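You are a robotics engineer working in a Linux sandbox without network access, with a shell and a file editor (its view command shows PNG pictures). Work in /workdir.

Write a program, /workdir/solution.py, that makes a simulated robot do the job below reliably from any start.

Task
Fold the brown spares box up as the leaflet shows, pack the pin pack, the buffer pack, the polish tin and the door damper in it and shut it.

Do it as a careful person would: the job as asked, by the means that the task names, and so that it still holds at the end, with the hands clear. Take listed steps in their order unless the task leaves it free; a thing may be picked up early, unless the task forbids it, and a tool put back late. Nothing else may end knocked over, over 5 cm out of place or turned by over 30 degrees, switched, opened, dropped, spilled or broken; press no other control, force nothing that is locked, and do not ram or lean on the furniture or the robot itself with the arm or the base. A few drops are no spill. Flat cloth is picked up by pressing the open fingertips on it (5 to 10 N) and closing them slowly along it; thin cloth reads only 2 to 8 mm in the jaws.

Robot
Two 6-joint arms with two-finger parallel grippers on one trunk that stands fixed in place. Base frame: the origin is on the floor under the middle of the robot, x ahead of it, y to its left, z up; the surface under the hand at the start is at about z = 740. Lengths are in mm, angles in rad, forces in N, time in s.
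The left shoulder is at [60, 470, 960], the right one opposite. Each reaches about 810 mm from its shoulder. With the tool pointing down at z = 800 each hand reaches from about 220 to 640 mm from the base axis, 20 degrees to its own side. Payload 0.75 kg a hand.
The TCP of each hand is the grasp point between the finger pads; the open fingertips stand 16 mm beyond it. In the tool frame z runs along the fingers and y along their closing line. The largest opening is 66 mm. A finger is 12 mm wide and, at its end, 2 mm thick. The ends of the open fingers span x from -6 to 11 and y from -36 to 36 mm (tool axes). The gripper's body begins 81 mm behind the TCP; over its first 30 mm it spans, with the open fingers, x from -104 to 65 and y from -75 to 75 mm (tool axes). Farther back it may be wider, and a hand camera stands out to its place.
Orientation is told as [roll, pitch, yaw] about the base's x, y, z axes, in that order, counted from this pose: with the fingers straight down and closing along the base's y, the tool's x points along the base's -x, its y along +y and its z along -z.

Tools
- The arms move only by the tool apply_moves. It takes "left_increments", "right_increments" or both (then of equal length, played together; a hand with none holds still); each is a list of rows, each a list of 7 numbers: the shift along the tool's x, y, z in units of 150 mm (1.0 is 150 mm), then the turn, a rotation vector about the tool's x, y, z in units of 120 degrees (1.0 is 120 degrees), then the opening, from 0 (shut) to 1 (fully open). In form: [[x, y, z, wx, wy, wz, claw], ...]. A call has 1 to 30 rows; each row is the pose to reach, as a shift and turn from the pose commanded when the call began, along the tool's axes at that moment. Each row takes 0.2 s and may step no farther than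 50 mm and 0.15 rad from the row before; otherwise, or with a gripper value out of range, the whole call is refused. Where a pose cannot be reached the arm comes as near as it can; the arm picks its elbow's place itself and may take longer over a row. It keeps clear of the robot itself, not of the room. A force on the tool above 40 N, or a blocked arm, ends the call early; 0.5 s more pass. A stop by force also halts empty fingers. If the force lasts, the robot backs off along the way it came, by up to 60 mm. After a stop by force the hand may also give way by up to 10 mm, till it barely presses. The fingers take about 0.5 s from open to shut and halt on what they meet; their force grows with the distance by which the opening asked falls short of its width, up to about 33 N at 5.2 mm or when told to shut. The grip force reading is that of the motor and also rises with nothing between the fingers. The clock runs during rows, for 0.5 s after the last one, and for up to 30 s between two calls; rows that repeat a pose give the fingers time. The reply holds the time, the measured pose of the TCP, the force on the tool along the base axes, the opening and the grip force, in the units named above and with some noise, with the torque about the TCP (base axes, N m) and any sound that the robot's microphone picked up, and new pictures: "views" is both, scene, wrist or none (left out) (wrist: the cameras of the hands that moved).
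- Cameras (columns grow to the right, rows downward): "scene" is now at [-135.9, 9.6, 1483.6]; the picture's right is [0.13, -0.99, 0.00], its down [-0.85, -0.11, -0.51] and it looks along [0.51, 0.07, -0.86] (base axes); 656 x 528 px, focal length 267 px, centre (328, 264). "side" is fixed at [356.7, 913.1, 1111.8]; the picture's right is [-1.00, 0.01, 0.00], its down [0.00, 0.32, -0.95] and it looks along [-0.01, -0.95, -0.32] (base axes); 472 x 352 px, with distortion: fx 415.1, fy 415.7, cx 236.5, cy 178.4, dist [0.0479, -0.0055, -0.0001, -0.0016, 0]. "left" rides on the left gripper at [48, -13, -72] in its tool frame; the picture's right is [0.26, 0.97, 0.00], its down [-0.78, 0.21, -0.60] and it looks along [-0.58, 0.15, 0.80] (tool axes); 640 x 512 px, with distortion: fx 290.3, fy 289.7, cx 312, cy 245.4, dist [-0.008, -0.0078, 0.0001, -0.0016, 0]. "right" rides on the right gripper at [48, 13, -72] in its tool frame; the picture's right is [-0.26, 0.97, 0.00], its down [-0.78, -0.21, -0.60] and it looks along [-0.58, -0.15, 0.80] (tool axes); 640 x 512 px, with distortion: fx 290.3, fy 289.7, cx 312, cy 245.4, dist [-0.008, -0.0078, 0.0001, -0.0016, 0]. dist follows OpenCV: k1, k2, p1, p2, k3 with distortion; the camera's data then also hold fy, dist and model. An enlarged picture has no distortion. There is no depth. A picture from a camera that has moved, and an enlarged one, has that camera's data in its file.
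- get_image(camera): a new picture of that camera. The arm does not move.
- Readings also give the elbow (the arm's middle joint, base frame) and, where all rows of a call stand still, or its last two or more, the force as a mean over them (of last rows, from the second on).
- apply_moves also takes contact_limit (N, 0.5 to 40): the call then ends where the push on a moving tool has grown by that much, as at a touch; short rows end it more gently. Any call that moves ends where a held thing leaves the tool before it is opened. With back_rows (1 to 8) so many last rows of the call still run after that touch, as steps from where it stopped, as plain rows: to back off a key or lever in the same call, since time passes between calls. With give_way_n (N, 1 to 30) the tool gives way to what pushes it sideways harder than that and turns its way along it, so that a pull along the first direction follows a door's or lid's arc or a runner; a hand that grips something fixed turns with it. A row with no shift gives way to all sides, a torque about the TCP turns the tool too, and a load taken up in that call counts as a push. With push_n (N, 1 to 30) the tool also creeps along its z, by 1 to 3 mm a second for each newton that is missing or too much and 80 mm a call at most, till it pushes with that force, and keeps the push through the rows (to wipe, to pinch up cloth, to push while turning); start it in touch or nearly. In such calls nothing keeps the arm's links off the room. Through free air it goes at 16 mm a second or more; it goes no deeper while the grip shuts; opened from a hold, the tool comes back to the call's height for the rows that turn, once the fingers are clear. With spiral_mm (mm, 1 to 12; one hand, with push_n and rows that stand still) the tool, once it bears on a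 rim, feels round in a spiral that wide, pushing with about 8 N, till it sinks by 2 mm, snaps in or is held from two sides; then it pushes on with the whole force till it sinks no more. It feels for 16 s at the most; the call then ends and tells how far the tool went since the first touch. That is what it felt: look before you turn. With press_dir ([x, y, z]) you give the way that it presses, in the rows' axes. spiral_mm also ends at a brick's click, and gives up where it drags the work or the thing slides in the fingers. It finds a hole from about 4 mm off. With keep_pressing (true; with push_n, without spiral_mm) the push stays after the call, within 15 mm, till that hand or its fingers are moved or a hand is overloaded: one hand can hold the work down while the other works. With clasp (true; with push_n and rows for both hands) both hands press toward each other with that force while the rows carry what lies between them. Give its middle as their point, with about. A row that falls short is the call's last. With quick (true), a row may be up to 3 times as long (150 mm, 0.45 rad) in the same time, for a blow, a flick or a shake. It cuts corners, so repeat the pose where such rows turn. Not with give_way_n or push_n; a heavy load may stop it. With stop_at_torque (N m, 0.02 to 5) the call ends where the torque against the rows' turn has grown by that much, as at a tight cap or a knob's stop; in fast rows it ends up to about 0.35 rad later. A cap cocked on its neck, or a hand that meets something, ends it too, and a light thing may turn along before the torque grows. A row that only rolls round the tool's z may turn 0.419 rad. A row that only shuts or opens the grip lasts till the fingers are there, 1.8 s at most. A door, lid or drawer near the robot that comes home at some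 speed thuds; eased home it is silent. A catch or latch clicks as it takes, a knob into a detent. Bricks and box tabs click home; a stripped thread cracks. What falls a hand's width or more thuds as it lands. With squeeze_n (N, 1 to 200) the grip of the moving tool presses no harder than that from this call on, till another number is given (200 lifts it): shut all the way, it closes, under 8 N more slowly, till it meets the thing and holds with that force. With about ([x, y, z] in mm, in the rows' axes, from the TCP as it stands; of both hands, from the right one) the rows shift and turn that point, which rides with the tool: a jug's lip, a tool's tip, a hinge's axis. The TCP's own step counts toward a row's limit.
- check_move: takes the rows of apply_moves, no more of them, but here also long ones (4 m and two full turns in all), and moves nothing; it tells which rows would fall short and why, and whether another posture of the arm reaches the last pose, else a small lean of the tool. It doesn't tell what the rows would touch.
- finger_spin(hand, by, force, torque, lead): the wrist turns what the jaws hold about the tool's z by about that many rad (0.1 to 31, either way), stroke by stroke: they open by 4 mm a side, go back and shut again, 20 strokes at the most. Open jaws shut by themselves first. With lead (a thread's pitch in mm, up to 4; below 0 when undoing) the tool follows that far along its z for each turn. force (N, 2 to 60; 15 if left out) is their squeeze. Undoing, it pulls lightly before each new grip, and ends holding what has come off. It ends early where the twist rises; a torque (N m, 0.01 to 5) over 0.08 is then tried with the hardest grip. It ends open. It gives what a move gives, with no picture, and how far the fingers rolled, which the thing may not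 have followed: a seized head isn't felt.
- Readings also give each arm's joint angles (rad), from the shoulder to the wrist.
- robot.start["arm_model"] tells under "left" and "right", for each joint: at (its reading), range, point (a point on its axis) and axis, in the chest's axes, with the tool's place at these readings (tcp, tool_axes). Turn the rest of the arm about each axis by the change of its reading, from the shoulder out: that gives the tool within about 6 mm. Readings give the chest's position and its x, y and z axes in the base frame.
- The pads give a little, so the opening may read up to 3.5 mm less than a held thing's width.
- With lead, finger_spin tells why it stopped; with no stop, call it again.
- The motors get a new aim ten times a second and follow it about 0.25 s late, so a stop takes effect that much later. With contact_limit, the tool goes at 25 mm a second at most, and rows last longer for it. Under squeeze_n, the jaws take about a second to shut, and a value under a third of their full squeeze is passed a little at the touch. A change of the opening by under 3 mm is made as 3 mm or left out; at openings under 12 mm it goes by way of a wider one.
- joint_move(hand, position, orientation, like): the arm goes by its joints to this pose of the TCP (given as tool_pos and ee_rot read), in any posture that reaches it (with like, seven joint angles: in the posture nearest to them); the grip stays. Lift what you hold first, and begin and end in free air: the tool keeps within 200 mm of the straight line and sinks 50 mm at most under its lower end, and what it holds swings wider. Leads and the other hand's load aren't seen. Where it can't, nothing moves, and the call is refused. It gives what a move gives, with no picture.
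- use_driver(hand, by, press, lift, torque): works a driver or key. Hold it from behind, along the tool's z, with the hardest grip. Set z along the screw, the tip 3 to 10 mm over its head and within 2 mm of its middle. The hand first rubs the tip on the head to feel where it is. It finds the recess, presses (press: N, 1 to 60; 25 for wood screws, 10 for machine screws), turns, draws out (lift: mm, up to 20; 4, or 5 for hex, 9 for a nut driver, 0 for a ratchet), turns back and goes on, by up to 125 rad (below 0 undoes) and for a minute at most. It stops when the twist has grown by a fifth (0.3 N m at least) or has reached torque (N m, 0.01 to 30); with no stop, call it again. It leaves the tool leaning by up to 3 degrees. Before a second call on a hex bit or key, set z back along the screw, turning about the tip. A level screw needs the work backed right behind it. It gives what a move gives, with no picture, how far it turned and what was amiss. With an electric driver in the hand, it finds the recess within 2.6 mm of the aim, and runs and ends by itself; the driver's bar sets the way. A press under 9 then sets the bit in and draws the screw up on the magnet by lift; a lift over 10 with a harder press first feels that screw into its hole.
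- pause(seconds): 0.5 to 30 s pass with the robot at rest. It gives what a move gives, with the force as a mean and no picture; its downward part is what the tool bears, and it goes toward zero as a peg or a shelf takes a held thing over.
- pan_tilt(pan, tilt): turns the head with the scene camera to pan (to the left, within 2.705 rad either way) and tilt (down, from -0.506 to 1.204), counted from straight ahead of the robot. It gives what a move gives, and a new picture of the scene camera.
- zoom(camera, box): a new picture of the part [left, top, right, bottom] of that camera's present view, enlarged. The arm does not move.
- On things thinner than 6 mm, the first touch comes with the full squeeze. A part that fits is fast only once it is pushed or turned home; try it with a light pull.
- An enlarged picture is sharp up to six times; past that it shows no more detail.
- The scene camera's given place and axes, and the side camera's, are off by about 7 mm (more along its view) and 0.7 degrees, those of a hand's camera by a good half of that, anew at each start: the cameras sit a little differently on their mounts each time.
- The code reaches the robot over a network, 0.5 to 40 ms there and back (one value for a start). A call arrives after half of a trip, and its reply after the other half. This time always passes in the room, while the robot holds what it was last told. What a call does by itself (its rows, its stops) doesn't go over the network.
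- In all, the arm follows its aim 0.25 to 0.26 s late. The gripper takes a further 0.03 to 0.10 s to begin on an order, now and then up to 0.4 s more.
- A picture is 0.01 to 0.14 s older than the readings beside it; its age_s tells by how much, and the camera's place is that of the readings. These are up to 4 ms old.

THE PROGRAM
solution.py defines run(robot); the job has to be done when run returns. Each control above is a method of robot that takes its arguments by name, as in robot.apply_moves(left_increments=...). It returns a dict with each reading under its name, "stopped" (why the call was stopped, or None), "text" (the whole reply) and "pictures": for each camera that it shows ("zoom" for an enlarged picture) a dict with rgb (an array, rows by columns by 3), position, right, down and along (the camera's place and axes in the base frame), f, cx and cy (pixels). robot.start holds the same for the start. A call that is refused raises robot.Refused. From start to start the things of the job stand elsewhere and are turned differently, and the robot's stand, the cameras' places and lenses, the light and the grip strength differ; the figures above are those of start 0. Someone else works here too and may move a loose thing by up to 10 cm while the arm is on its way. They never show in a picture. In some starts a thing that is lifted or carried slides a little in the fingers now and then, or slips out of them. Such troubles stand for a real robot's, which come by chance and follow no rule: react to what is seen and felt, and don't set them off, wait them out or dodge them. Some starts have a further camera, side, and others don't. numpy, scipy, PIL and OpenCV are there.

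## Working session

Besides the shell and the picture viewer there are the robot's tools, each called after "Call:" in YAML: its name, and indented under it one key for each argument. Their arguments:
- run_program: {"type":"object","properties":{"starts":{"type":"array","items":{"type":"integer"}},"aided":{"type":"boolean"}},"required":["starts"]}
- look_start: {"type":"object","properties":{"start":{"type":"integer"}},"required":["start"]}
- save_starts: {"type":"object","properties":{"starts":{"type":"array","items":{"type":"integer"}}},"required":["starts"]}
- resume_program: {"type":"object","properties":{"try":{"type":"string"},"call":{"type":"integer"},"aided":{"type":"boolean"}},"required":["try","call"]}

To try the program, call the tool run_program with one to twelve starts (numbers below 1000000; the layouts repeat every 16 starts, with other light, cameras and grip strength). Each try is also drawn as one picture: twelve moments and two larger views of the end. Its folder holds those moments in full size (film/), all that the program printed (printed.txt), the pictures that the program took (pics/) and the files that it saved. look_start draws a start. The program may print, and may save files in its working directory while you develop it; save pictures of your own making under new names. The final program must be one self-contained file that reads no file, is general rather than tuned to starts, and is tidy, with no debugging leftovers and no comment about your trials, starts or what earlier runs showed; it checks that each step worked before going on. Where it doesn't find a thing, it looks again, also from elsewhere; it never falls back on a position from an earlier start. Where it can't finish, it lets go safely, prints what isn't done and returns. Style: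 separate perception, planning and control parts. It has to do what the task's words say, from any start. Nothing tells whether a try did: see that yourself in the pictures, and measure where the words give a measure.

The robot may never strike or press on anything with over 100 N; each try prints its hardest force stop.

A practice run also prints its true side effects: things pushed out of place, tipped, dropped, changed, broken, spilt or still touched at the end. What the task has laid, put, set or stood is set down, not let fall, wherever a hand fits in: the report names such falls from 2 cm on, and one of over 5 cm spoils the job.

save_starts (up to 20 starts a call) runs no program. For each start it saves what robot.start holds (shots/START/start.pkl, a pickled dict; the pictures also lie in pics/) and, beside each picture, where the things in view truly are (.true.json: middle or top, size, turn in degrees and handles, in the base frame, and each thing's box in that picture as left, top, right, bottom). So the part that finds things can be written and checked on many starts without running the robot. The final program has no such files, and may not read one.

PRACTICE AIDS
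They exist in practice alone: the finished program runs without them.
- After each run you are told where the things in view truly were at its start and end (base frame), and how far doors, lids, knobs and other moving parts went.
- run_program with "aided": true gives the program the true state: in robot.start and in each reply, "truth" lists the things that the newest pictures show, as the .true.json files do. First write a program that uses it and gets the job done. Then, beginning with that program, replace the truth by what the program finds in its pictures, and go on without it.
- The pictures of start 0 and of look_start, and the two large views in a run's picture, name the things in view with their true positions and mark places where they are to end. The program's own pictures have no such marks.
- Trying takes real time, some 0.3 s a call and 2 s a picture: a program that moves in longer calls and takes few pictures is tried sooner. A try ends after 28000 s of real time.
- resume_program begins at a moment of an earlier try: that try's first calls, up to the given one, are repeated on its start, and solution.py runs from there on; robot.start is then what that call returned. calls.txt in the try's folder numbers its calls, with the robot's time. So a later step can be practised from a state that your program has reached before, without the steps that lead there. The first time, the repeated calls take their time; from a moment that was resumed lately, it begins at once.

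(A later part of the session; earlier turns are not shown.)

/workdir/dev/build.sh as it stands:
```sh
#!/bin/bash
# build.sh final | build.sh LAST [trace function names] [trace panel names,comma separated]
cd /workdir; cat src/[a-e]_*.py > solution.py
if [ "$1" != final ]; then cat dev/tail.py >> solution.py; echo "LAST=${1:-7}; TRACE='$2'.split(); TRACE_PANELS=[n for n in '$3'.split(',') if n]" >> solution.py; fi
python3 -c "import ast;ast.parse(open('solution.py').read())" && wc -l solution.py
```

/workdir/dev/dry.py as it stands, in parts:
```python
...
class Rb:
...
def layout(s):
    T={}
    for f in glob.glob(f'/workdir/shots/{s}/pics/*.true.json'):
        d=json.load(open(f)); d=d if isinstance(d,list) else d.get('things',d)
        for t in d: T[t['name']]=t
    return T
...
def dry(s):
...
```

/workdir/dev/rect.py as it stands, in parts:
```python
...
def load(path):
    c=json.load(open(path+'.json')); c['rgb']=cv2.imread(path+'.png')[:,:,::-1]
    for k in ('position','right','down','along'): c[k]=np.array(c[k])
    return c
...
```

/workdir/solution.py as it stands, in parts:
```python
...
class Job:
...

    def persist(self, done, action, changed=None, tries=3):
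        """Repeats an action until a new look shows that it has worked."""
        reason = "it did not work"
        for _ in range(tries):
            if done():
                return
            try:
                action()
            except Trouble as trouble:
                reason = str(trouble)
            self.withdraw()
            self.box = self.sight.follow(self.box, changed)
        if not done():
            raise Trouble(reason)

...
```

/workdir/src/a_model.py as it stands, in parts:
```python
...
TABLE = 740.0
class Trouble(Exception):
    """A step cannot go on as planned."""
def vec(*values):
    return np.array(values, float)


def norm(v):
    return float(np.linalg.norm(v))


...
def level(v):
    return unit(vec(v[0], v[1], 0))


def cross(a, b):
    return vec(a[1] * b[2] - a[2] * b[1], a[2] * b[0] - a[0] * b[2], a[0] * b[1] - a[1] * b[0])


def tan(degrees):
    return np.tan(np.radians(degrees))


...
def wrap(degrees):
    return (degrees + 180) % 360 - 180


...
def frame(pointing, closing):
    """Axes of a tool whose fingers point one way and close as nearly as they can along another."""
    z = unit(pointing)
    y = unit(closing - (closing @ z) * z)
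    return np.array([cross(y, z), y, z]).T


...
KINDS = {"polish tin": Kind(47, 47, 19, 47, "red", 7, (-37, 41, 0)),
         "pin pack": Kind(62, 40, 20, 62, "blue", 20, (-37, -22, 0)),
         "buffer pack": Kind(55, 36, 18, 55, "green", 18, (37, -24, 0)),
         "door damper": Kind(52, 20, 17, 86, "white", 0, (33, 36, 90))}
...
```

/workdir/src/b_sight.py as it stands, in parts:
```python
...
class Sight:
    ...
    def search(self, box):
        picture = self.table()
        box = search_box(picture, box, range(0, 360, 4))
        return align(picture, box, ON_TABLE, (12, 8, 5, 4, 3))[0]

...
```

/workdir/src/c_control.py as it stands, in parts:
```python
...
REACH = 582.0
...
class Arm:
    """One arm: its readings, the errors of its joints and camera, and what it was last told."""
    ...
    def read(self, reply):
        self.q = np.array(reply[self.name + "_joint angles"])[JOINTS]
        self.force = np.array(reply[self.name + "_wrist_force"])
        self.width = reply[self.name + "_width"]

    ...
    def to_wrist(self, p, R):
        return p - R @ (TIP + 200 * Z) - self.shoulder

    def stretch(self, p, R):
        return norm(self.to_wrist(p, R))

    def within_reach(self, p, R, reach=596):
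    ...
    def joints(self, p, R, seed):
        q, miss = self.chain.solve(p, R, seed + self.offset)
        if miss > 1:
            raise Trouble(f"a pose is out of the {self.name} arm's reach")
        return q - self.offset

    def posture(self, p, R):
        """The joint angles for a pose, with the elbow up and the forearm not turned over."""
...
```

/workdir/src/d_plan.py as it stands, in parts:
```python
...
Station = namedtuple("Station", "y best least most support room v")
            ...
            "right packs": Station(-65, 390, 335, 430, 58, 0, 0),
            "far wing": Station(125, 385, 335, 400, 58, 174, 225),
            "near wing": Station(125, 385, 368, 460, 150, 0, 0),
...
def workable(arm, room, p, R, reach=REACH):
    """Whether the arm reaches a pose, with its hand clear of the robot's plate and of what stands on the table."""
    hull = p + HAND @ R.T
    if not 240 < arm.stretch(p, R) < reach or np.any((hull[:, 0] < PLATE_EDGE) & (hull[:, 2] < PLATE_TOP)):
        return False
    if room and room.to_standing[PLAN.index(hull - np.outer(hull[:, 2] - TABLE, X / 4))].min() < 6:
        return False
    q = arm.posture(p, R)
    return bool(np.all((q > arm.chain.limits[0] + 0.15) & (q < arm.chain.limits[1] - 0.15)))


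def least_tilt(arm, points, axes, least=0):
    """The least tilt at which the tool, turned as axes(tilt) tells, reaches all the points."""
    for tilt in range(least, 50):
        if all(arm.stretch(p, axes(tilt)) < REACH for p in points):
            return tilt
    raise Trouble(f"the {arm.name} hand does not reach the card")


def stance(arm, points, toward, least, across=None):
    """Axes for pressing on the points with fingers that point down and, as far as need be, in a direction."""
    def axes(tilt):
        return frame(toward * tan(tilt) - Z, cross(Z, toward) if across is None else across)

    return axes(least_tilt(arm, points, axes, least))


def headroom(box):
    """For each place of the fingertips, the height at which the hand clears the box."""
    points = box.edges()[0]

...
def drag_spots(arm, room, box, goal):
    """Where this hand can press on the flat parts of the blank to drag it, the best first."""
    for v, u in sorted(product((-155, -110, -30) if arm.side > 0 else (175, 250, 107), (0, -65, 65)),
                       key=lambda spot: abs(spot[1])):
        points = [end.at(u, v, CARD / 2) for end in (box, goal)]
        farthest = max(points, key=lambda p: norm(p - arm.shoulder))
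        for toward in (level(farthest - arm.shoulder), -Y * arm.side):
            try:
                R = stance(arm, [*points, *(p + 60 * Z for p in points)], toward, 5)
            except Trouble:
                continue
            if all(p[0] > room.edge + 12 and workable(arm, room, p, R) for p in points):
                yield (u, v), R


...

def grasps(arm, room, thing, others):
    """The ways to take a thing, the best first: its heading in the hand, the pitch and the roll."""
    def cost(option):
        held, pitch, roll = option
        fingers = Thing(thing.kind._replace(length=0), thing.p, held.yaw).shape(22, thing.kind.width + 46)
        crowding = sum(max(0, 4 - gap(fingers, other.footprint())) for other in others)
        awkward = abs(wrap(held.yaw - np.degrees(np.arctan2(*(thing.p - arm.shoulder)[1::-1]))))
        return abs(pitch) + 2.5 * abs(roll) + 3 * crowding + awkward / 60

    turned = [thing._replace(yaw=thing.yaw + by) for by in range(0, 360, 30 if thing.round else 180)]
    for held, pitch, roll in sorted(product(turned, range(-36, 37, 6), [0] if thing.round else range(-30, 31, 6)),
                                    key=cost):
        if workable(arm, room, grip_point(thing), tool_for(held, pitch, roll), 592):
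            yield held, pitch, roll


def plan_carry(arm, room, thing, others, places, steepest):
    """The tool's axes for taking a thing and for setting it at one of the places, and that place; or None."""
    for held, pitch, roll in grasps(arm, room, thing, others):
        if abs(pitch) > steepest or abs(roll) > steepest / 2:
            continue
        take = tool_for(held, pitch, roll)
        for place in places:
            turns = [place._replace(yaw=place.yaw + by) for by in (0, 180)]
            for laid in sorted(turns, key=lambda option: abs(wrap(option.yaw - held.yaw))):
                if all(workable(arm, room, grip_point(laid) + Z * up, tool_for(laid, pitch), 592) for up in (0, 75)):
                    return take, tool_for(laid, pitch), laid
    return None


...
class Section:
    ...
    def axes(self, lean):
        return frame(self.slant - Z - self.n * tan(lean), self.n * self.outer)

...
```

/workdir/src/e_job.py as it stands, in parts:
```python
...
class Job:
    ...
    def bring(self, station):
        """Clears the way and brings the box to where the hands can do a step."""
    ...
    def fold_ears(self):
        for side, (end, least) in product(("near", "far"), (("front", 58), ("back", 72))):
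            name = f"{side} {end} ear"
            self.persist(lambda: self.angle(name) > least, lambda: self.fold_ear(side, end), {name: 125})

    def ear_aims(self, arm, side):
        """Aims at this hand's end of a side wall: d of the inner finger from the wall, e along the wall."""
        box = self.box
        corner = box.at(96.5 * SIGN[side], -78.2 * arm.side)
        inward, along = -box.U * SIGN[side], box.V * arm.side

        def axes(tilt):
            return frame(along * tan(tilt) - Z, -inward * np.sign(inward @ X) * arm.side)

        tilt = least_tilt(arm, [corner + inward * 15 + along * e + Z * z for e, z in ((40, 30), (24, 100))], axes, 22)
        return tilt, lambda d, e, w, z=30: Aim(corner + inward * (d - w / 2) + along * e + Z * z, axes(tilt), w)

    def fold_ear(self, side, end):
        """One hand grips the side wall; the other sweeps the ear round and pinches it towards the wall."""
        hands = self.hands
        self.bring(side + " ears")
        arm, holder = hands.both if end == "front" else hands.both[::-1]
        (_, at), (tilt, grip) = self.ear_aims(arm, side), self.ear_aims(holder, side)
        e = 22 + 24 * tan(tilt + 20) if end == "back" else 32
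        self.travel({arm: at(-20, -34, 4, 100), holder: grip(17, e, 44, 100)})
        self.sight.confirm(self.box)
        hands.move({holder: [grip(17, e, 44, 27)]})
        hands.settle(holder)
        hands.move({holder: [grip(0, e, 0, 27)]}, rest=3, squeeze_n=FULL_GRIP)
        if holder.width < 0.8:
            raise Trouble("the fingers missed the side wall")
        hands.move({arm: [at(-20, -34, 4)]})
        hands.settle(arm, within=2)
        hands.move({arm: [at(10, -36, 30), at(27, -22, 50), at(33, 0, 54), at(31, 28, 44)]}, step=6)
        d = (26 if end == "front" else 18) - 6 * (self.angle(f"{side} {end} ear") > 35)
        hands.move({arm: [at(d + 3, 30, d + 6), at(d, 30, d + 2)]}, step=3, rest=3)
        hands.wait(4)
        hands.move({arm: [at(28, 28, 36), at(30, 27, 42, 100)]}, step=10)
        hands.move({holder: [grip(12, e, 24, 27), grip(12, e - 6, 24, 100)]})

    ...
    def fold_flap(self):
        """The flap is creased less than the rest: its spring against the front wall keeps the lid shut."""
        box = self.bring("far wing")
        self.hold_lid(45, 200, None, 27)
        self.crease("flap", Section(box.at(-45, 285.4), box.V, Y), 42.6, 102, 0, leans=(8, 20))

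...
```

```bash
cd /workdir; python3 - <<'EOF'
import re
def sub(f,a,b,n=1):
    s=open(f).read(); assert s.count(a)>=1,(f,a); open(f,'w').write(s.replace(a,b) if n==0 else s.replace(a,b,n))
sub('src/c_control.py','''    def stretch(self, p, R):
        return norm(self.to_wrist(p, R))
''','''    def reaches(self, p, R, reach=REACH):
        """Whether a pose lies within that reach of the wrist, and the shoulder has play left to bear down."""
        wrist = self.to_wrist(p, R)
        stretch = norm(wrist)
        return 240 < stretch < reach and np.degrees(np.arcsin(wrist[2] / stretch) + np.arccos(stretch / 606)) > 13.5
''')
sub('src/c_control.py','''        if miss > 1:
''','''        if miss > 1 or q[2] < 0:
''')
sub('src/d_plan.py','if not 240 < arm.stretch(p, R) < reach or','if not arm.reaches(p, R, reach) or')
sub('src/d_plan.py','all(arm.stretch(p, axes(tilt)) < REACH for p in points)','all(arm.reaches(p, axes(tilt)) for p in points)')
sub('src/d_plan.py','range(least, 50)','range(least, 56)')
sub('src/d_plan.py','q < arm.chain.limits[1] - 0.15','q < arm.chain.limits[1] - 0.06')
sub('src/d_plan.py','''        return abs(pitch) + 2.5 * abs(roll) + 3 * crowding + awkward / 60

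    turned = [thing._replace(yaw=thing.yaw + by) for by in range(0, 360, 30 if thing.round else 180)]
''','''        return abs(pitch) + 2.5 * abs(roll) + 2 * askew(thing, held) + 3 * crowding + awkward / 60

    turned = [held for by in range(0, 360, 15) if askew(thing, held := thing._replace(yaw=thing.yaw + by)) < 31]
''')
sub('src/d_plan.py','''def grasps(arm''','''def askew(thing, other):
    return 0 if thing.round else abs(wrap(2 * (other.yaw - thing.yaw))) / 2


def grasps(arm''')
sub('src/d_plan.py','if abs(pitch) > steepest or abs(roll) > steepest / 2:','if max(abs(pitch), 2 * abs(roll), 2 * askew(thing, held)) > steepest + 1:')
sub('src/e_job.py','(("front", 58), ("back", 72))','(("back", 72), ("front", 58))')
sub('src/e_job.py','''for e, z in ((40, 30), (24, 100))], axes, 22)''','''for e, z in ((40, 30), (30, 100))], axes, 22)''')
sub('src/e_job.py','if end == "back" else 32','if end == "front" else 30')
EOF
cat > /tmp/k.py <<'EOF'
import sys; sys.argv=sys.argv[:1]
exec(open('/workdir/dev/dry.py').read())
rb=Rb(); rb.start=pickle.load(open(f'/workdir/shots/1/start.pkl','rb')); a=Arm(rb.start,'left')
for x,t in ((600,20),(700,35),(720,45)):
    p=vec(x+60,470,TABLE); R=frame(X*tan(t)-Z,Y); w=a.to_wrist(p,R); s=norm(w); print(s,np.degrees(np.arcsin(w[2]/s)+np.arccos(s/606)),np.degrees(a.posture(p,R)[1]))
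for s in range(16):
    T=layout(s); print(s,*['%s(%d,%d,%d)'%(n[:3],*T[n]['centre'][:2],T[n]['yaw']) for n in ['brown spares box',*KINDS] if n in T])
EOF
python3 /tmp/k.py; (timeout 550 python3 dev/dry.py 0 1 2 3 4 5 6 7 | cut -c1-600 > /tmp/d1) & timeout 550 python3 dev/dry.py 8 9 10 11 12 13 14 15 | cut -c1-600 > /tmp/d2; wait; cat /tmp/d1 /tmp/d2 | sed 's/ t0 r0//g'
```

```text
528.1559392143545 27.58824036059628 51.58438261448323
579.1645920284412 12.964468365116291 66.1233638018898
572.3797480941955 12.568429092844568 66.53075305184876
0 bro(424,-42,-151) pol(359,349,-180) pin(620,323,-163) buf(471,300,-161) doo(298,216,-108)
1 bro(428,-180,144) pol(558,123,39) pin(264,53,93) buf(455,206,-80) doo(317,166,-116)
2 bro(350,-142,154) pol(567,201,-142) pin(330,299,-95) buf(385,211,172) doo(501,111,-82)
3 bro(438,-248,162) pol(444,21,174) pin(305,23,34) buf(573,131,-164) doo(626,-145,-61)
4 bro(395,-44,160) pol(581,347,-162) pin(475,360,58) buf(547,159,21) doo(348,187,-25)
5 bro(416,-169,-162) pol(561,129,-4) pin(567,215,-64) buf(430,109,-111) doo(598,33,-105)
6 bro(442,-177,-175) pol(556,228,-139) pin(330,127,-34) buf(370,229,-3) doo(444,97,-21)
7 bro(332,-94,155) pol(321,257,172) pin(526,213,-97) buf(553,88,89) doo(534,323,-114)
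8 bro(430,-203,-177) pol(637,-112,63) pin(457,81,163) buf(469,182,-78) doo(536,138,78)
9 bro(332,-210,175) pol(290,58,53) pin(388,84,62) buf(498,112,-82) doo(589,139,-64)
10 bro(448,-102,157) pol(577,321,71) pin(287,77,81) buf(431,196,69) doo(509,244,-96)
11 bro(359,10,178) pol(575,207,-77) pin(294,256,78) buf(474,258,151) doo(378,284,-62)
12 bro(315,-128,-149) pol(222,198,-74) pin(407,131,-168) buf(566,53,-7) doo(309,122,-154)
13 bro(437,-202,-163) pol(408,277,101) pin(584,97,-29) buf(325,53,-166) doo(499,204,-148)
14 bro(274,-219,171) pol(379,201,-129) pin(258,187,56) buf(333,53,57) doo(465,9,137)
15 bro(400,-226,-175) pol(538,20,140) pin(499,120,-170) buf(404,95,66) doo(277,32,-40)
0 [333] drag2(360,-61); drag2(350,-65); drag2(404,-65); tow(365,40); l:pol; l:pin; l:buf; l:doo; tow(385,125); tow(385,45)
1 [359] l:pin(298,272); l:doo(374,216); drag2(373,-100); drag2(350,-65); drag2(404,-65); tow(365,40); l:pol t6 r0; l:pin; l:buf; l:doo; tow(385,125); tow(385,45)
2 [338] l:doo(482,240); drag2(350,-67); drag2(404,-65); tow(365,40); l:pol; l:pin; l:buf; l:doo; tow(385,125); tow(385,45)
3 [364] l:pol(446,216); l:pin(306,216); r:doo(618,-504) t18 r18; LIMIT l drag:1302 j[(3, 1), (5, -1)]; drag2(350,-65); LIMIT l relax:856 j[(3, 1), (5, -1)]; LIMIT l withdraw:1177 j[(3, 1), (5, -1)]; LIMIT l withdraw:1178 j[(3, 1), (5, -1)]; LIMIT l withdraw:1179 j[(3, 1), (5, -1)]; drag2(404,-65); r:doo; tow(365,40); l:pol; l:pin; l:buf t12 r0; tow(385,125); tow(385,45)
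4 [338] l:doo(346,216); drag2(350,-65); drag2(404,-65); tow(365,40); l:pol; l:pin; l:buf; l:doo; tow(385,125); tow(385,45)
5 [351] l:buf(430,216); drag2(350,-65); drag2(404,-65); tow(365,40); l:pol t6 r0; l:pin; l:buf; l:doo(558,216) t32 r29; l:doo; tow(385,125); tow(385,45)
6 [351] l:pin(466,216); l:doo(498,304); drag2(350,-65); drag2(404,-65); tow(365,40); l:pol; l:pin; l:buf; l:doo; tow(385,125); tow(385,45)
7 [325] drag2(350,-65); drag2(404,-65); tow(365,40); l:pol; l:pin; l:buf t18 r0; l:doo; tow(385,125); tow(385,45)
8 [335] l:pin(374,216); drag2(352,-65); l:doo(554,216); drag2(456,-65); TROUBLE the left hand does not reach the card ['fold_side1452', 'stance914', 'least_tilt906']; l:buf(450,272); drag2(388,-65); r:pol t30 r0; tow(365,40); l:pin; l:buf; l:doo; tow(385,125); tow(444,125); TROUBLE the left hand does not reach the card ['fold_wing1628', 'hold_lid1609', 'stance914']; tow(385,45)
9 [364] l:pol(298,216); l:pin(394,216); l:buf(502,216); drag2(350,-65); drag2(404,-65); tow(365,40); l:pol; l:pin; l:buf; l:doo t12 r0; tow(385,125); tow(385,45)
10 [338] l:pin(298,216); drag2(350,-65); drag2(404,-65); tow(365,40); l:pol; l:pin; l:buf; l:doo; tow(385,125); tow(385,45)
11 [325] drag2(350,-65); drag2(402,-65); tow(365,40); l:pol; l:pin; l:buf; l:doo; tow(385,125); tow(385,45)
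12 [374] l:pin(406,216); l:doo(302,248); drag2(330,-77); drag2(334,-65); drag2(402,-65); drag2(355,-65); tow(365,40); l:pol; l:pin; l:buf t24 r0; l:doo; tow(347,125); PLATE l catch_edge:1389; tow(385,125); tow(385,45)
13 [338] l:buf(326,216); drag2(350,-65); drag2(404,-65); tow(365,40); l:pol; l:pin t18 r0; l:buf; l:doo; tow(385,125); tow(385,45)
14 [366] l:buf(474,216); l:doo(570,248) t12 r0; drag2(350,-65); drag2(408,-65); drag2(383,-65); tow(365,40); l:pol; l:pin; l:buf; l:doo; tow(379,125); tow(396,125); tow(385,45)
15 [377] l:pol(538,216) t24 r0; l:pin(442,216); l:buf(334,216); l:doo(374,292); drag2(350,-65); drag2(404,-65); tow(365,40); l:pol; l:pin; l:buf; l:doo; tow(385,125); tow(385,45)
```

```bash
cd /workdir; cat > dev/sub.py <<'EOF'
import glob
def sub(a,b):
    hits=[f for f in sorted(glob.glob('/workdir/src/*.py')) if a in open(f).read()]
    assert len(hits)==1,(hits,a); s=open(hits[0]).read(); assert s.count(a)==1,('multi',a); open(hits[0],'w').write(s.replace(a,b))
def subf(name,new,indent=''):
    """replace a whole def"""
    import re
    for f in sorted(glob.glob('/workdir/src/*.py')):
        s=open(f).read(); m=re.search(r'^%sdef %s\(.*?(?=\n\n+%s\S|\n\n\n\S|\Z)'%(indent,name,indent),s,re.S|re.M)
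        if m: open(f,'w').write(s[:m.start()]+new.strip('\n')+s[m.end():]+('\n' if m.end()==len(s) else '')); return
    assert 0,name
EOF
PYTHONPATH=dev python3 - <<'EOF'
from sub import *
subf('least_tilt','''
def least_tilt(arm, points, axes, least=0):
    """The least tilt at which the tool, turned as axes(tilt) tells, reaches all the points."""
    for tilt in range(least, 50):
        if all(arm.reaches(p, axes(tilt)) for p in points):
            return tilt
    raise Trouble(f"the {arm.name} hand does not reach the card")
''')
subf('stance','''
def stance(arm, points, toward, least, across=None):
    """Axes for pressing on the points with fingers that point down and, as far as need be, in a direction."""
    outward = max((p - arm.shoulder for p in points), key=norm)
    for share, tilt in product((0, 0.2, 0.4, 0.7, 1), range(least, 46)):
        heading = level(toward * (1 - share) + level(outward) * share)
        R = frame(heading * tan(tilt) - Z, cross(Z, heading) if across is None else across)
        if all(arm.reaches(p, R) for p in points):
            return R
    raise Trouble(f"the {arm.name} hand does not reach the card")
''')
sub('if all(p[0] > room.edge + 12 and workable(arm, room, p, R) for p in points):','if all(p[0] > room.edge + 12 and workable(arm, room, p, R) and arm.posture(p, R)[4] > 0.25 for p in points):')
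sub('''            "far wing": Station(''','''            "flap": Station(125, 385, 368, 400, 58, 0, 0),
            "far wing": Station(''')
sub('box = self.bring("far wing")','box = self.bring("flap")')
EOF
(timeout 550 python3 dev/dry.py 3 12 | cut -c1-600 > /tmp/d1) & timeout 550 python3 dev/dry.py 8 15 | cut -c1-600 > /tmp/d2; wait; cat /tmp/d1 /tmp/d2 | sed 's/ t0 r0//g'; dev/build.sh 2
```

```text
3 [364] l:pol(446,216); l:pin(306,216); r:doo(618,-504) t18 r18; drag2(350,-65); drag2(404,-65); r:doo; tow(365,40); l:pol; l:pin; l:buf t12 r0; tow(385,125); tow(385,45)
12 [381] l:pin(406,216); l:doo(302,248); drag2(330,-77); drag2(334,-65); drag2(402,-65); drag2(355,-65); tow(365,40); l:pol; l:pin; l:buf t24 r0; l:doo; tow(385,125); tow(347,125); tow(385,45)
8 [379] l:pin(374,216); drag2(352,-65); l:doo(554,216); drag2(456,-65); l:buf(450,272); drag2(388,-65); r:pol t30 r0; tow(365,40); l:pin; l:buf; l:doo; tow(385,125); tow(444,125); tow(385,45)
15 [377] l:pol(538,216) t24 r0; l:pin(442,216); l:buf(334,216); l:doo(374,292); drag2(350,-65); drag2(404,-65); tow(365,40); l:pol; l:pin; l:buf; l:doo; tow(385,125); tow(385,45)
1796 solution.py
```

Call:
run_program:
  starts: [0]
  aided: true

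```text
start 0: the program ran to its end; ended at 475 s after 289 calls; force stops 0; side effects: none; picture: runs/046_start0/film.png
truly, at the start (base frame, mm): brown spares box middle [424.0, -42.0, 741.0], turned -151.0 degrees; pin pack middle [620.0, 323.0, 750.0], turned -163.0 degrees; brown spares box inside top [425.0, -44.0, 743.0], turned -151.0 degrees; buffer pack middle [471.0, 300.0, 749.0], turned -161.0 degrees; polish tin middle [359.0, 349.0, 749.0], turned -180.0 degrees; door damper middle [298.0, 216.0, 748.0], turned -108.0 degrees; brown spares box right front ear middle [265.0, -7.0, 741.0], turned to -0.0 degrees (shut 90.0, open 0.0); brown spares box front wall middle [373.0, 52.0, 741.0], turned to -0.0 degrees (shut 90.0, open 0.0); brown spares box wall top middle [359.0, 77.0, 741.0], turned to -0.0 degrees (shut 90.0, open 0.0); brown spares box right side middle [317.0, -101.0, 741.0], turned to 0.0 degrees (shut 90.0, open 0.0); brown spares box inner wall middle [345.0, 102.0, 741.0], turned to -0.0 degrees (shut 90.0, open 0.0); brown spares box right back ear middle [368.0, -195.0, 741.0], turned to 0.0 degrees (shut 90.0, open 0.0); brown spares box left front ear middle [480.0, 111.0, 741.0], turned to -0.0 degrees (shut 90.0, open 0.0); brown spares box back wall middle [476.0, -136.0, 741.0], turned to -0.0 degrees (shut 90.0, open 0.0); brown spares box left side middle [531.0, 16.0, 741.0], turned to 0.0 degrees (shut 90.0, open 0.0); brown spares box left back ear middle [582.0, -77.0, 741.0], turned to 0.0 degrees (shut 90.0, open 0.0)
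truly, at the end (base frame, mm): brown spares box middle [393.0, -69.0, 742.0], turned -180.0 degrees; pin pack middle [620.0, 323.0, 750.0], turned -163.0 degrees; brown spares box inside top [393.0, -71.0, 743.0], turned -180.0 degrees; buffer pack middle [471.0, 300.0, 749.0], turned -161.0 degrees; polish tin middle [359.0, 349.0, 749.0], turned -180.0 degrees; door damper middle [298.0, 216.0, 748.0], turned -108.0 degrees; brown spares box lid flap middle [395.0, -376.0, 742.0], turned to 0.0 degrees (shut 90.0, open 0.0); brown spares box right lid wing middle [283.0, -283.0, 742.0], turned to 0.1 degrees (shut 90.0, open 0.0); brown spares box lid middle [394.0, -279.0, 741.0], turned to 0.1 degrees (shut 90.0, open 0.0); brown spares box left lid wing middle [506.0, -281.0, 742.0], turned to 0.1 degrees (shut 90.0, open 0.0); brown spares box right back ear middle [320.0, -148.0, 772.0], turned to 90.2 degrees (shut 90.0, open 0.0); brown spares box back wall middle [393.0, -177.0, 742.0], turned to -0.1 degrees (shut 90.0, open 0.0); brown spares box left back ear middle [463.0, -144.0, 769.0], turned to 95.5 degrees (shut 90.0, open 0.0)
truly, parts that move: brown spares box right front ear turns from 90 (shut) to 0 (open) degrees: -0 at the start, -4.7 to 149.9 on the way, 87.5 at the end; brown spares box front wall turns from 90 (shut) to 0 (open) degrees: -0 at the start, -0 to 0.1 on the way, 0 at the end; brown spares box wall top turns from 90 (shut) to 0 (open) degrees: -0 at the start, -0.1 to -0 on the way, -0.1 at the end; brown spares box right side turns from 90 (shut) to 0 (open) degrees: 0 at the start, 0 to 136.9 on the way, 80.5 at the end; brown spares box inner wall turns from 90 (shut) to 0 (open) degrees: -0 at the start, -0 to 0.1 on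 the way, 0.1 at the end; brown spares box right back ear turns from 90 (shut) to 0 (open) degrees: 0 at the start, -4.7 to 155 on the way, 90.2 at the end; brown spares box left front ear turns from 90 (shut) to 0 (open) degrees: -0 at the start, -21.3 to 143.8 on the way, 84.2 at the end; brown spares box back wall turns from 90 (shut) to 0 (open) degrees: -0 at the start, -0.3 to -0 on the way, -0.1 at the end
STEP 0 find the blank and the things call 0 t 0
   edge 242.0 depth [858, 726, 698, 690] (424,-43,208) err(0,-1,-1)
STEP 1 fold the sides up call 63 t 101
   #64 drag (424,-43,208)->(350,-65)
   #84 drag (376,-61,194)->(350,-65)
   #97 drag (364,-65,185)->(350,-65)
   #153 see (356,-70,181) err(0,-1,-1) fs 86 fbe 0/-9
   #154 drag (356,-70,181)->(408,-65)
   #204 see (414,-70,181) err(0,-1,-0) ns 80 fs 86 fbe 0/-9
STEP 2 fold the ears in call 205 t 327
   #222 see (416,-68,181) err(0,-1,-0) ns 81 nbe 90 fs 86 fbe 0/-9
   #239 see (418,-69,180) err(0,-1,-0) ns 82 nfe 87 nbe 90 fs 85 fbe 0/-9
   #240 drag (418,-69,180)->(388,-65)
   #270 see (391,-69,180) err(0,-1,-1) ns 85 nfe 87 nbe 90 fs 87 fbe 97
   #288 see (392,-70,180) err(0,-1,0) ns 85 nfe 87 nbe 90 fs 87 ffe 84 fbe 96
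END call 289 t 475
```

```bash
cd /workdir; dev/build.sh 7
```

```text
1796 solution.py
```

View /workdir/runs/046_start0/film.png

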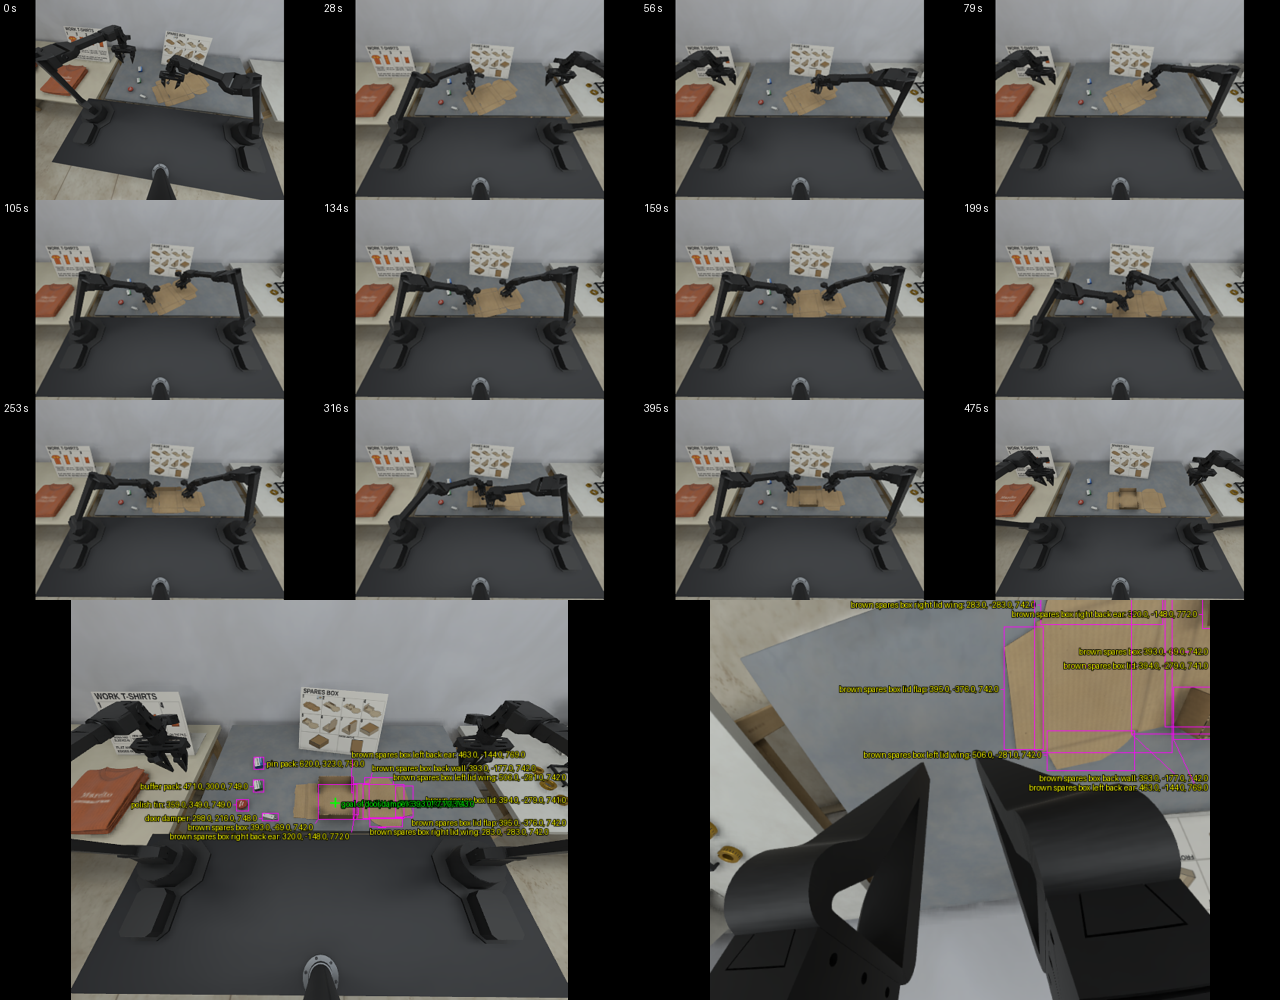

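Call:
resume_program:
  try: "046_start0"
  call: 289
  aided: true

```text
start 0: the program ran to its end; ended at 674 s after 115 calls; force stops 1, the hardest at 40 N; side effects: none; picture: runs/047_start0/film.png
truly, at the start (base frame, mm): brown spares box middle [424.0, -42.0, 741.0], turned -151.0 degrees; pin pack middle [620.0, 323.0, 750.0], turned -163.0 degrees; brown spares box inside top [425.0, -44.0, 743.0], turned -151.0 degrees; buffer pack middle [471.0, 300.0, 749.0], turned -161.0 degrees; polish tin middle [359.0, 349.0, 749.0], turned -180.0 degrees; door damper middle [298.0, 216.0, 748.0], turned -108.0 degrees; brown spares box right front ear middle [265.0, -7.0, 741.0], turned to -0.0 degrees (shut 90.0, open 0.0); brown spares box front wall middle [373.0, 52.0, 741.0], turned to -0.0 degrees (shut 90.0, open 0.0); brown spares box wall top middle [359.0, 77.0, 741.0], turned to -0.0 degrees (shut 90.0, open 0.0); brown spares box right side middle [317.0, -101.0, 741.0], turned to 0.0 degrees (shut 90.0, open 0.0); brown spares box inner wall middle [345.0, 102.0, 741.0], turned to -0.0 degrees (shut 90.0, open 0.0); brown spares box right back ear middle [368.0, -195.0, 741.0], turned to 0.0 degrees (shut 90.0, open 0.0); brown spares box left front ear middle [480.0, 111.0, 741.0], turned to -0.0 degrees (shut 90.0, open 0.0); brown spares box back wall middle [476.0, -136.0, 741.0], turned to -0.0 degrees (shut 90.0, open 0.0); brown spares box left side middle [531.0, 16.0, 741.0], turned to 0.0 degrees (shut 90.0, open 0.0); brown spares box left back ear middle [582.0, -77.0, 741.0], turned to 0.0 degrees (shut 90.0, open 0.0)
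truly, at the end (base frame, mm): brown spares box middle [398.0, -72.0, 741.0], turned 180.0 degrees; pin pack middle [620.0, 323.0, 750.0], turned -163.0 degrees; brown spares box inside top [398.0, -74.0, 743.0], turned 180.0 degrees; buffer pack middle [471.0, 300.0, 749.0], turned -161.0 degrees; polish tin middle [359.0, 349.0, 749.0], turned -180.0 degrees; door damper middle [298.0, 216.0, 748.0], turned -108.0 degrees; brown spares box lid flap middle [397.0, -379.0, 742.0], turned to 0.1 degrees (shut 90.0, open 0.0); brown spares box right lid wing middle [285.0, -284.0, 742.0], turned to 0.1 degrees (shut 90.0, open 0.0); brown spares box lid middle [397.0, -281.0, 742.0], turned to -1.0 degrees (shut 90.0, open 0.0); brown spares box left lid wing middle [509.0, -285.0, 742.0], turned to 0.1 degrees (shut 90.0, open 0.0); brown spares box right back ear middle [325.0, -150.0, 771.0], turned to 89.7 degrees (shut 90.0, open 0.0); brown spares box back wall middle [397.0, -179.0, 742.0], turned to 0.8 degrees (shut 90.0, open 0.0); brown spares box left back ear middle [468.0, -148.0, 769.0], turned to 94.8 degrees (shut 90.0, open 0.0)
truly, parts that move: brown spares box right front ear turns from 90 (shut) to 0 (open) degrees: -0 at the start, -4.7 to 149.9 on the way, 87.8 at the end; brown spares box front wall turns from 90 (shut) to 0 (open) degrees: -0 at the start, -0 to 91.6 on the way, 42 at the end; brown spares box wall top turns from 90 (shut) to 0 (open) degrees: -0 at the start, -0.1 to 46.5 on the way, 22 at the end; brown spares box right side turns from 90 (shut) to 0 (open) degrees: 0 at the start, 0 to 136.9 on the way, 80.5 at the end; brown spares box inner wall turns from 90 (shut) to 0 (open) degrees: -0 at the start, -1.6 to 122.8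 on the way, 73 at the end; brown spares box right back ear turns from 90 (shut) to 0 (open) degrees: 0 at the start, -4.7 to 155 on the way, 89.7 at the end; brown spares box left front ear turns from 90 (shut) to 0 (open) degrees: -0 at the start, -21.3 to 143.8 on the way, 84.2 at the end; brown spares box back wall turns from 90 (shut) to 0 (open) degrees: -0 at the start, -0.3 to 6.6 on the way, 0.8 at the end
STEP 3 roll the front wall in call 289 t 475
   #338 stopped in row 7 (left hand): the arm was blocked (hand on something outside); the commanded pose is now the measured one
   #338 TROUBLE stopped in row 7 (left hand): the arm was blocked (hand on something outside); the commanded pose is now the m @ roll_front_wall:1526 rise:865
   #343 see (389,-81,181) err(0,-1,0) FW 94 IW 82 ns 86 nfe 87 nbe 90 fs 87 ffe 84 fbe 98/95
   #344 drag (389,-81,181)->(390,-65)
   #375 TROUBLE the inner wall sticks @ roll_front_wall:1519
   #379 see (394,-74,180) err(0,-1,0) FW 46 IW 82 ns 87 nfe 87 nbe 90 fs 87 ffe 84 fbe 95
   #398 stopped in row 4 (left hand): the force on the tool passed its limit at 40 N (the readings are from after the stop); the commanded pose is now the measured one
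   #398 TROUBLE stopped in row 4 (left hand): the force on the tool passed its limit at 40 N (the readings are from after the  @ roll_front_wall:1517
   #403 see (398,-73,179) err(0,-1,-1) FW 87 top 100 IW 82 ns 88 nfe 87 nbe 90 fs 87 ffe 84 fbe 96
FAILED 3 stopped in row 4 (left hand): the force on the tool passed its limit at 40 N (the readings are from after the stop); the commanded pose is now the measured one
```

```bash
cd /workdir; sed -n '/^def front/,/^def sounds/p' dev/aid.py; cat runs/033_start11/solution.py | head -20; cut -c1-200 runs/033_start11/printed.txt | head -40; dev/build.sh 3 "roll_front_wall raise_panel" "front wall,wall top,inner wall"; sed -i 's/def persist(self, done, action, changed=None, tries=3)/def persist(self, done, action, changed=None, tries=1)/' solution.py
```

```text
def front(b,a,h,path):
    n=-b.V; Hh=b.W(0,-81.5); L=107; P=14; y=n*np.sign(n@Y); so=np.sign(y@n); F0=h.aim.F
    ori=lambda lean: frame(-Z-n*tan(lean),y)
    R=ori(12)
    at=lambda d,z,w=66: Hh+n*d+Z*z-R[:,1]*so*w/2
    def ang(tag):
        g=b.look(Hh+Z*30,22); p=a.finger(so)-Hh; q=a.finger(-so)-Hh
        print(tag,*[round(g.get(k,-99)) for k in ('front wall','wall top','inner wall','left front ear','right front ear','left side','right side')],'o',*vec(-p@n,p[2]).round().astype(int),'i',*vec(-q@n,q[2]).round().astype(int),'F',*vec(a.force@n,a.force[2],a.grip).round().astype(int),b.c[1],b.cz)
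    b.travel(a,at(L+5,110),R); b.move({a:[Aim(at(L+5,12),w=66)]})
    for k in range(2):
        b.settle(a)
        b.move({a:[Aim(at(L+5,-1.5)),Aim(F=-Z*3)]},step=4,rest=2); b.bear(a,-Z*5,tries=2); z0=a.aim.p[2]-at(0,0)[2]
        b.move({a:[Aim(at(L,z0)),Aim(F=-Z*4-n*P)],h:[Aim(F=F0+n*P*.3),Aim(F=F0+n*P*.6)]},step=3,rest=2)
        L1=(a.finger(so)-Hh)@n
        if k==0:
            b.move({a:[Aim(at(L1-L+L*np.cos(np.radians(th)),z0+L*np.sin(np.radians(th))),F=-n*P+Z*fz) for th,fz in ((0,1),(8,2),(16,1),(24,0),(30,-1))]},step=4)
            b.move({a:[Aim(F=O)],h:[Aim(F=F0)]}); a.rebase()
            b.move({a:[Aim(a.aim.p+Z*8),Aim(at(L+9,L*.6)),Aim(at(L+5,12))]},step=10); P=10
    b.move({a:[Aim(at(L1-L+L*d,z0+L*z),F=-n*P*f) for d,z,f in ((1,0,1),(.95,.25,.9),(.83,.5,.8),(.62,.68,.6),(.35,.8,.45),(.1,.85,.4))]},step=5)
    b.move({a:[Aim(at(100,85),F=O)],h:[Aim(F=F0)]})
    def tips(d,z,lean,w,F=(0,0)):
        Q=ori(lean); return Aim(Hh-n*d+Z*z+Q[:,1]*so*w/2,Q,w,-n*F[0]+Z*F[1])
    b.move({a:[Aim(at(100,125)),tips(-100,125,23,30),tips(-100,60,23,30)]})
    b.move({a:[tips(-70,66,23,40,(2,2)),tips(-40,88,23,50,(3,2)),tips(-2,98,23,60,(4,0))]},step=6); ang('upright')
    for t in path:
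        b.move({a:[tips(*t)]},step=4,rest=1); ang(t[:2])
        if b.last and abs(a.force[2])>24: return
    b.settle(a); ang('low')
    for sq,f in ((15,0),(22,0),(200,0),(200,8),(200,14)):
        b.move({a:[Aim(Hh-n*6+Z*5,w=0,F=n*f)]},rest=6,squeeze_n=sq); print([k for k in b.last['text'].split('\n') if 'sound' in k or 'click' in k or 'heard' in k]); ang('shut %d %d'%(sq,f))
        if a.width<11: break
    b.move({a:[Aim(w=40,F=O)]},rest=2); ang('open')
def sounds(b):
import sys; sys.path.insert(0,'/workdir/dev')
from aid import *
def run(robot):
    b=B(robot); b.sync(); b.look()
    hold(b,b.R,b.W(0,52,1.3),F=18,d=b.V*-1,tmin=42)
    path=((16,95,23,60,(5,-2)),(30,86,23,60,(4,-4)),(38,74,20,66,(2,-5)),(40,62,16,66,(0,-6)),(40,50,12,66,(-2,-7)),(38,39,8,56,(-3,-7)),(34,29,4,46,(-4,-6)),(28,19,0,36,(-3,-3)),(26,12,0,34,(0,0)),(26,5,0,34,(0,0)))
    try: front(b,b.L,b.R,path)
    except Blocked: pass
    up(b,b.L)
    b.travel(b.L,vec(380,200,900),frame(-Z,Y))
    up(b,b.R); b.travel(b.R,vec(380,-300,900),frame(-Z,X)); print(b.look(h=45))
upright 88 8 4 89 89 77 83 o -55 74 i 1 98 F 4 1 0 -65.0 741.0
(16, 95) 92 16 10 99 107 77 83 o -38 70 i 17 93 F 7 2 0 -65.0 741.0
(30, 86) 93 33 13 102 113 77 82 o -24 60 i 32 84 F 6 4 1 -65.0 741.0
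(38, 74) 92 55 13 106 104 80 83 o -21 48 i 40 70 F 3 5 1 -65.0 741.0
(40, 62) 91 60 25 108 102 83 84 o -20 41 i 43 59 F 2 8 3 -65.0 741.0
(40, 50) 86 90 28 92 89 91 90 o -28 26 i 36 39 F 2 6 1 -65.0 741.0
(38, 39) 88 97 39 90 90 90 90 o -23 19 i 33 26 F 4 6 1 -65.0 741.0
(34, 29) 89 97 52 90 90 90 90 o -18 14 i 28 17 F 4 4 1 -65.0 741.0
(28, 19) 89 97 58 90 90 90 90 o -11 13 i 25 13 F 5 4 1 -65.0 741.0
(26, 12) 89 97 60 90 90 90 90 o -8 9 i 26 9 F 4 3 1 -65.0 741.0
(26, 5) 89 97 60 90 90 90 90 o -7 3 i 26 3 F -4 12 0 -65.0 741.0
low 89 96 62 90 90 90 90 o -9 3 i 25 3 F -2 7 1 -65.0 741.0
[]
shut 15 0 89 89 74 90 90 90 90 o -3 4 i 20 4 F -11 0 14 -64.0 742.0
[]
shut 22 0 89 77 92 90 90 90 90 o -3 4 i 15 4 F 5 3 16 -64.0 741.0
[]
shut 200 0 90 72 108 90 90 88 88 o -3 3 i 6 3 F 2 8 26 -65.0 741.0
open 90 76 103 90 90 88 88 o -13 7 i 27 7 F -2 -1 0 -65.0 741.0
{'lid': -0.0, 'lid flap': 0.0, 'right lid wing': 0.1, 'back wall': -0.0, 'left lid wing': 0.0, 'right back ear': 95.2, 'wall top': 78.0, 'left back ear': 93.7, 'front wall': 89.6, 'right front ear': 8
1796 solution.py
```

Call:
resume_program:
  try: "046_start0"
  call: 289
  aided: true

```text
start 0: the program ran to its end; ended at 569 s after 75 calls; force stops 0; side effects: none; picture: runs/048_start0/film.png
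truly, at the start (base frame, mm): brown spares box middle [424.0, -42.0, 741.0], turned -151.0 degrees; pin pack middle [620.0, 323.0, 750.0], turned -163.0 degrees; brown spares box inside top [425.0, -44.0, 743.0], turned -151.0 degrees; buffer pack middle [471.0, 300.0, 749.0], turned -161.0 degrees; polish tin middle [359.0, 349.0, 749.0], turned -180.0 degrees; door damper middle [298.0, 216.0, 748.0], turned -108.0 degrees; brown spares box right front ear middle [265.0, -7.0, 741.0], turned to -0.0 degrees (shut 90.0, open 0.0); brown spares box front wall middle [373.0, 52.0, 741.0], turned to -0.0 degrees (shut 90.0, open 0.0); brown spares box wall top middle [359.0, 77.0, 741.0], turned to -0.0 degrees (shut 90.0, open 0.0); brown spares box right side middle [317.0, -101.0, 741.0], turned to 0.0 degrees (shut 90.0, open 0.0); brown spares box inner wall middle [345.0, 102.0, 741.0], turned to -0.0 degrees (shut 90.0, open 0.0); brown spares box right back ear middle [368.0, -195.0, 741.0], turned to 0.0 degrees (shut 90.0, open 0.0); brown spares box left front ear middle [480.0, 111.0, 741.0], turned to -0.0 degrees (shut 90.0, open 0.0); brown spares box back wall middle [476.0, -136.0, 741.0], turned to -0.0 degrees (shut 90.0, open 0.0); brown spares box left side middle [531.0, 16.0, 741.0], turned to 0.0 degrees (shut 90.0, open 0.0); brown spares box left back ear middle [582.0, -77.0, 741.0], turned to 0.0 degrees (shut 90.0, open 0.0)
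truly, at the end (base frame, mm): brown spares box middle [388.0, -73.0, 741.0], turned -178.0 degrees; pin pack middle [620.0, 323.0, 750.0], turned -163.0 degrees; brown spares box inside top [388.0, -75.0, 743.0], turned -178.0 degrees; buffer pack middle [471.0, 300.0, 749.0], turned -161.0 degrees; polish tin middle [359.0, 349.0, 749.0], turned -180.0 degrees; door damper middle [298.0, 216.0, 748.0], turned -108.0 degrees; brown spares box lid flap middle [399.0, -379.0, 742.0], turned to 0.1 degrees (shut 90.0, open 0.0); brown spares box right lid wing middle [284.0, -289.0, 742.0], turned to 0.1 degrees (shut 90.0, open 0.0); brown spares box lid middle [395.0, -282.0, 742.0], turned to -0.3 degrees (shut 90.0, open 0.0); brown spares box left lid wing middle [507.0, -281.0, 742.0], turned to 0.1 degrees (shut 90.0, open 0.0); brown spares box right back ear middle [318.0, -154.0, 771.0], turned to 89.9 degrees (shut 90.0, open 0.0); brown spares box back wall middle [392.0, -180.0, 742.0], turned to 0.2 degrees (shut 90.0, open 0.0); brown spares box left back ear middle [461.0, -146.0, 769.0], turned to 95.0 degrees (shut 90.0, open 0.0)
truly, parts that move: brown spares box right front ear turns from 90 (shut) to 0 (open) degrees: -0 at the start, -0 to 98.4 on the way, 87.7 at the end; brown spares box front wall turns from 90 (shut) to 0 (open) degrees: -0 at the start, -0 to 91.7 on the way, 51.4 at the end; brown spares box wall top turns from 90 (shut) to 0 (open) degrees: -0 at the start, -0.1 to 44.7 on the way, 16.2 at the end; brown spares box right side turns from 90 (shut) to 0 (open) degrees: 0 at the start, 0 to 87.7 on the way, 80.3 at the end; brown spares box inner wall turns from 90 (shut) to 0 (open) degrees: -0 at the start, -0.3 to 125.8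 on the way, 73.9 at the end; brown spares box right back ear turns from 90 (shut) to 0 (open) degrees: 0 at the start, 0 to 90.2 on the way, 89.9 at the end; brown spares box left front ear turns from 90 (shut) to 0 (open) degrees: -0 at the start, -0 to 103.2 on the way, 84.3 at the end; brown spares box back wall turns from 90 (shut) to 0 (open) degrees: -0 at the start, -0.1 to 13.3 on the way, 0.2 at the end
66 | 395 -67 -180
      #303 raise_pan:1413 FW 0 top 7 IW -0 | l(9 -125 69) F(0 1 -2) w66 | 395 -66 -180
      #306 raise_pan:1416 FW 0 top 7 IW -0 | l(0 -161 18) F(-1 0 1) w66 | 395 -66 -180
      #312 raise_pan:1419 FW 54 top 24 IW 11 | l(2 -86 96) F(4 -8 1) w66 | 395 -66 -179
      #314 roll_fron:1511 FW 75 top 21 IW 9 | l(1 -57 101) F(3 -7 1) w66 | 395 -66 -179
      #316 roll_fron:1512 FW 35 top 10 IW 2 | l(0 -147 91) F(-4 4 0) w66 r(-1 48 7) F(0 0 18) w0 | 395 -66 -179
      #318 roll_fron:1513 FW 35 top 10 IW 2 | l(0 -194 56) F(0 0 1) w30 | 395 -66 -179
      #320 roll_fron:1514 FW 85 top 16 IW 6 | l(1 -108 86) F(0 -3 0) w61 | 395 -66 -179
      #322 roll_fron:1517 FW 91 top 22 IW 10 | l(1 -90 81) F(3 -7 1) w61 | 395 -66 -179
      #324 roll_fron:1517 FW 92 top 36 IW 14 | l(1 -78 72) F(1 -5 4) w61 | 395 -66 -179
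      #326 roll_fron:1517 FW 92 top 42 IW 27 | l(1 -73 61) F(2 -3 5) w66 | 395 -66 -179
      #328 roll_fron:1517 FW 90 top 45 IW 47 | l(1 -73 47) F(2 -2 4) w66 | 395 -66 -179
      #330 roll_fron:1517 FW 91 top 40 IW 77 | l(1 -77 34) F(4 -5 7) w66 | 395 -66 -179
      #332 roll_fron:1517 FW 91 top 38 IW 90 | l(0 -74 28) F(3 -2 7) w57 | 395 -66 -179
      #334 roll_fron:1517 FW 88 top 40 IW 100 | l(0 -73 23) F(3 -3 7) w46 | 395 -66 -179
      #336 roll_fron:1517 FW 89 top 42 IW 105 | l(0 -72 19) F(3 -4 6) w36 | 395 -66 -179
      #338 roll_fron:1517 FW 89 top 41 IW 106 | l(0 -70 12) F(0 2 3) w33 | 395 -66 -179
      #340 roll_fron:1517 FW 89 top 39 IW 107 | l(0 -70 8) F(4 -4 3) w33 | 395 -66 -179
      #346 roll_fron:1522 FW 89 top 34 IW 116 | l(4 -74 4) F(-5 15 0) w29 | 393 -62 -179
      #348 roll_fron:1522 FW 90 top 32 IW 118 | l(2 -74 4) F(7 -6 2) w29 | 393 -63 -179
      #350 roll_fron:1522 FW 90 top 30 IW 124 | l(1 -76 3) F(0 4 -1) w26 | 394 -63 -179
      #352 roll_fron:1522 FW 90 top 31 IW 125 | l(2 -76 3) F(-3 14 0) w25 | 394 -63 -179
      #354 roll_fron:1522 FW 90 top 32 IW 126 | l(1 -77 5) F(1 12 0) w24 | 394 -63 -180
      #356 roll_fron:1525 FW 88 top 30 IW 112 | l(-1 -76 6) F(0 1 -2) w40 | 394 -62 -180
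   #357 stopped in row 6 (left hand): the arm was blocked; the commanded pose is now the measured one
   #357 TROUBLE stopped in row 6 (left hand): the arm was blocked; the commanded pose is now the measured one @ roll_front_wall:1526 rise:865
   #363 see (388,-74,182) err(0,-1,-0) FW 93 ns 86 nfe 87 nbe 90 fs 87 ffe 84 fbe 96
FAILED 3 stopped in row 6 (left hand): the arm was blocked; the commanded pose is now the measured one
```

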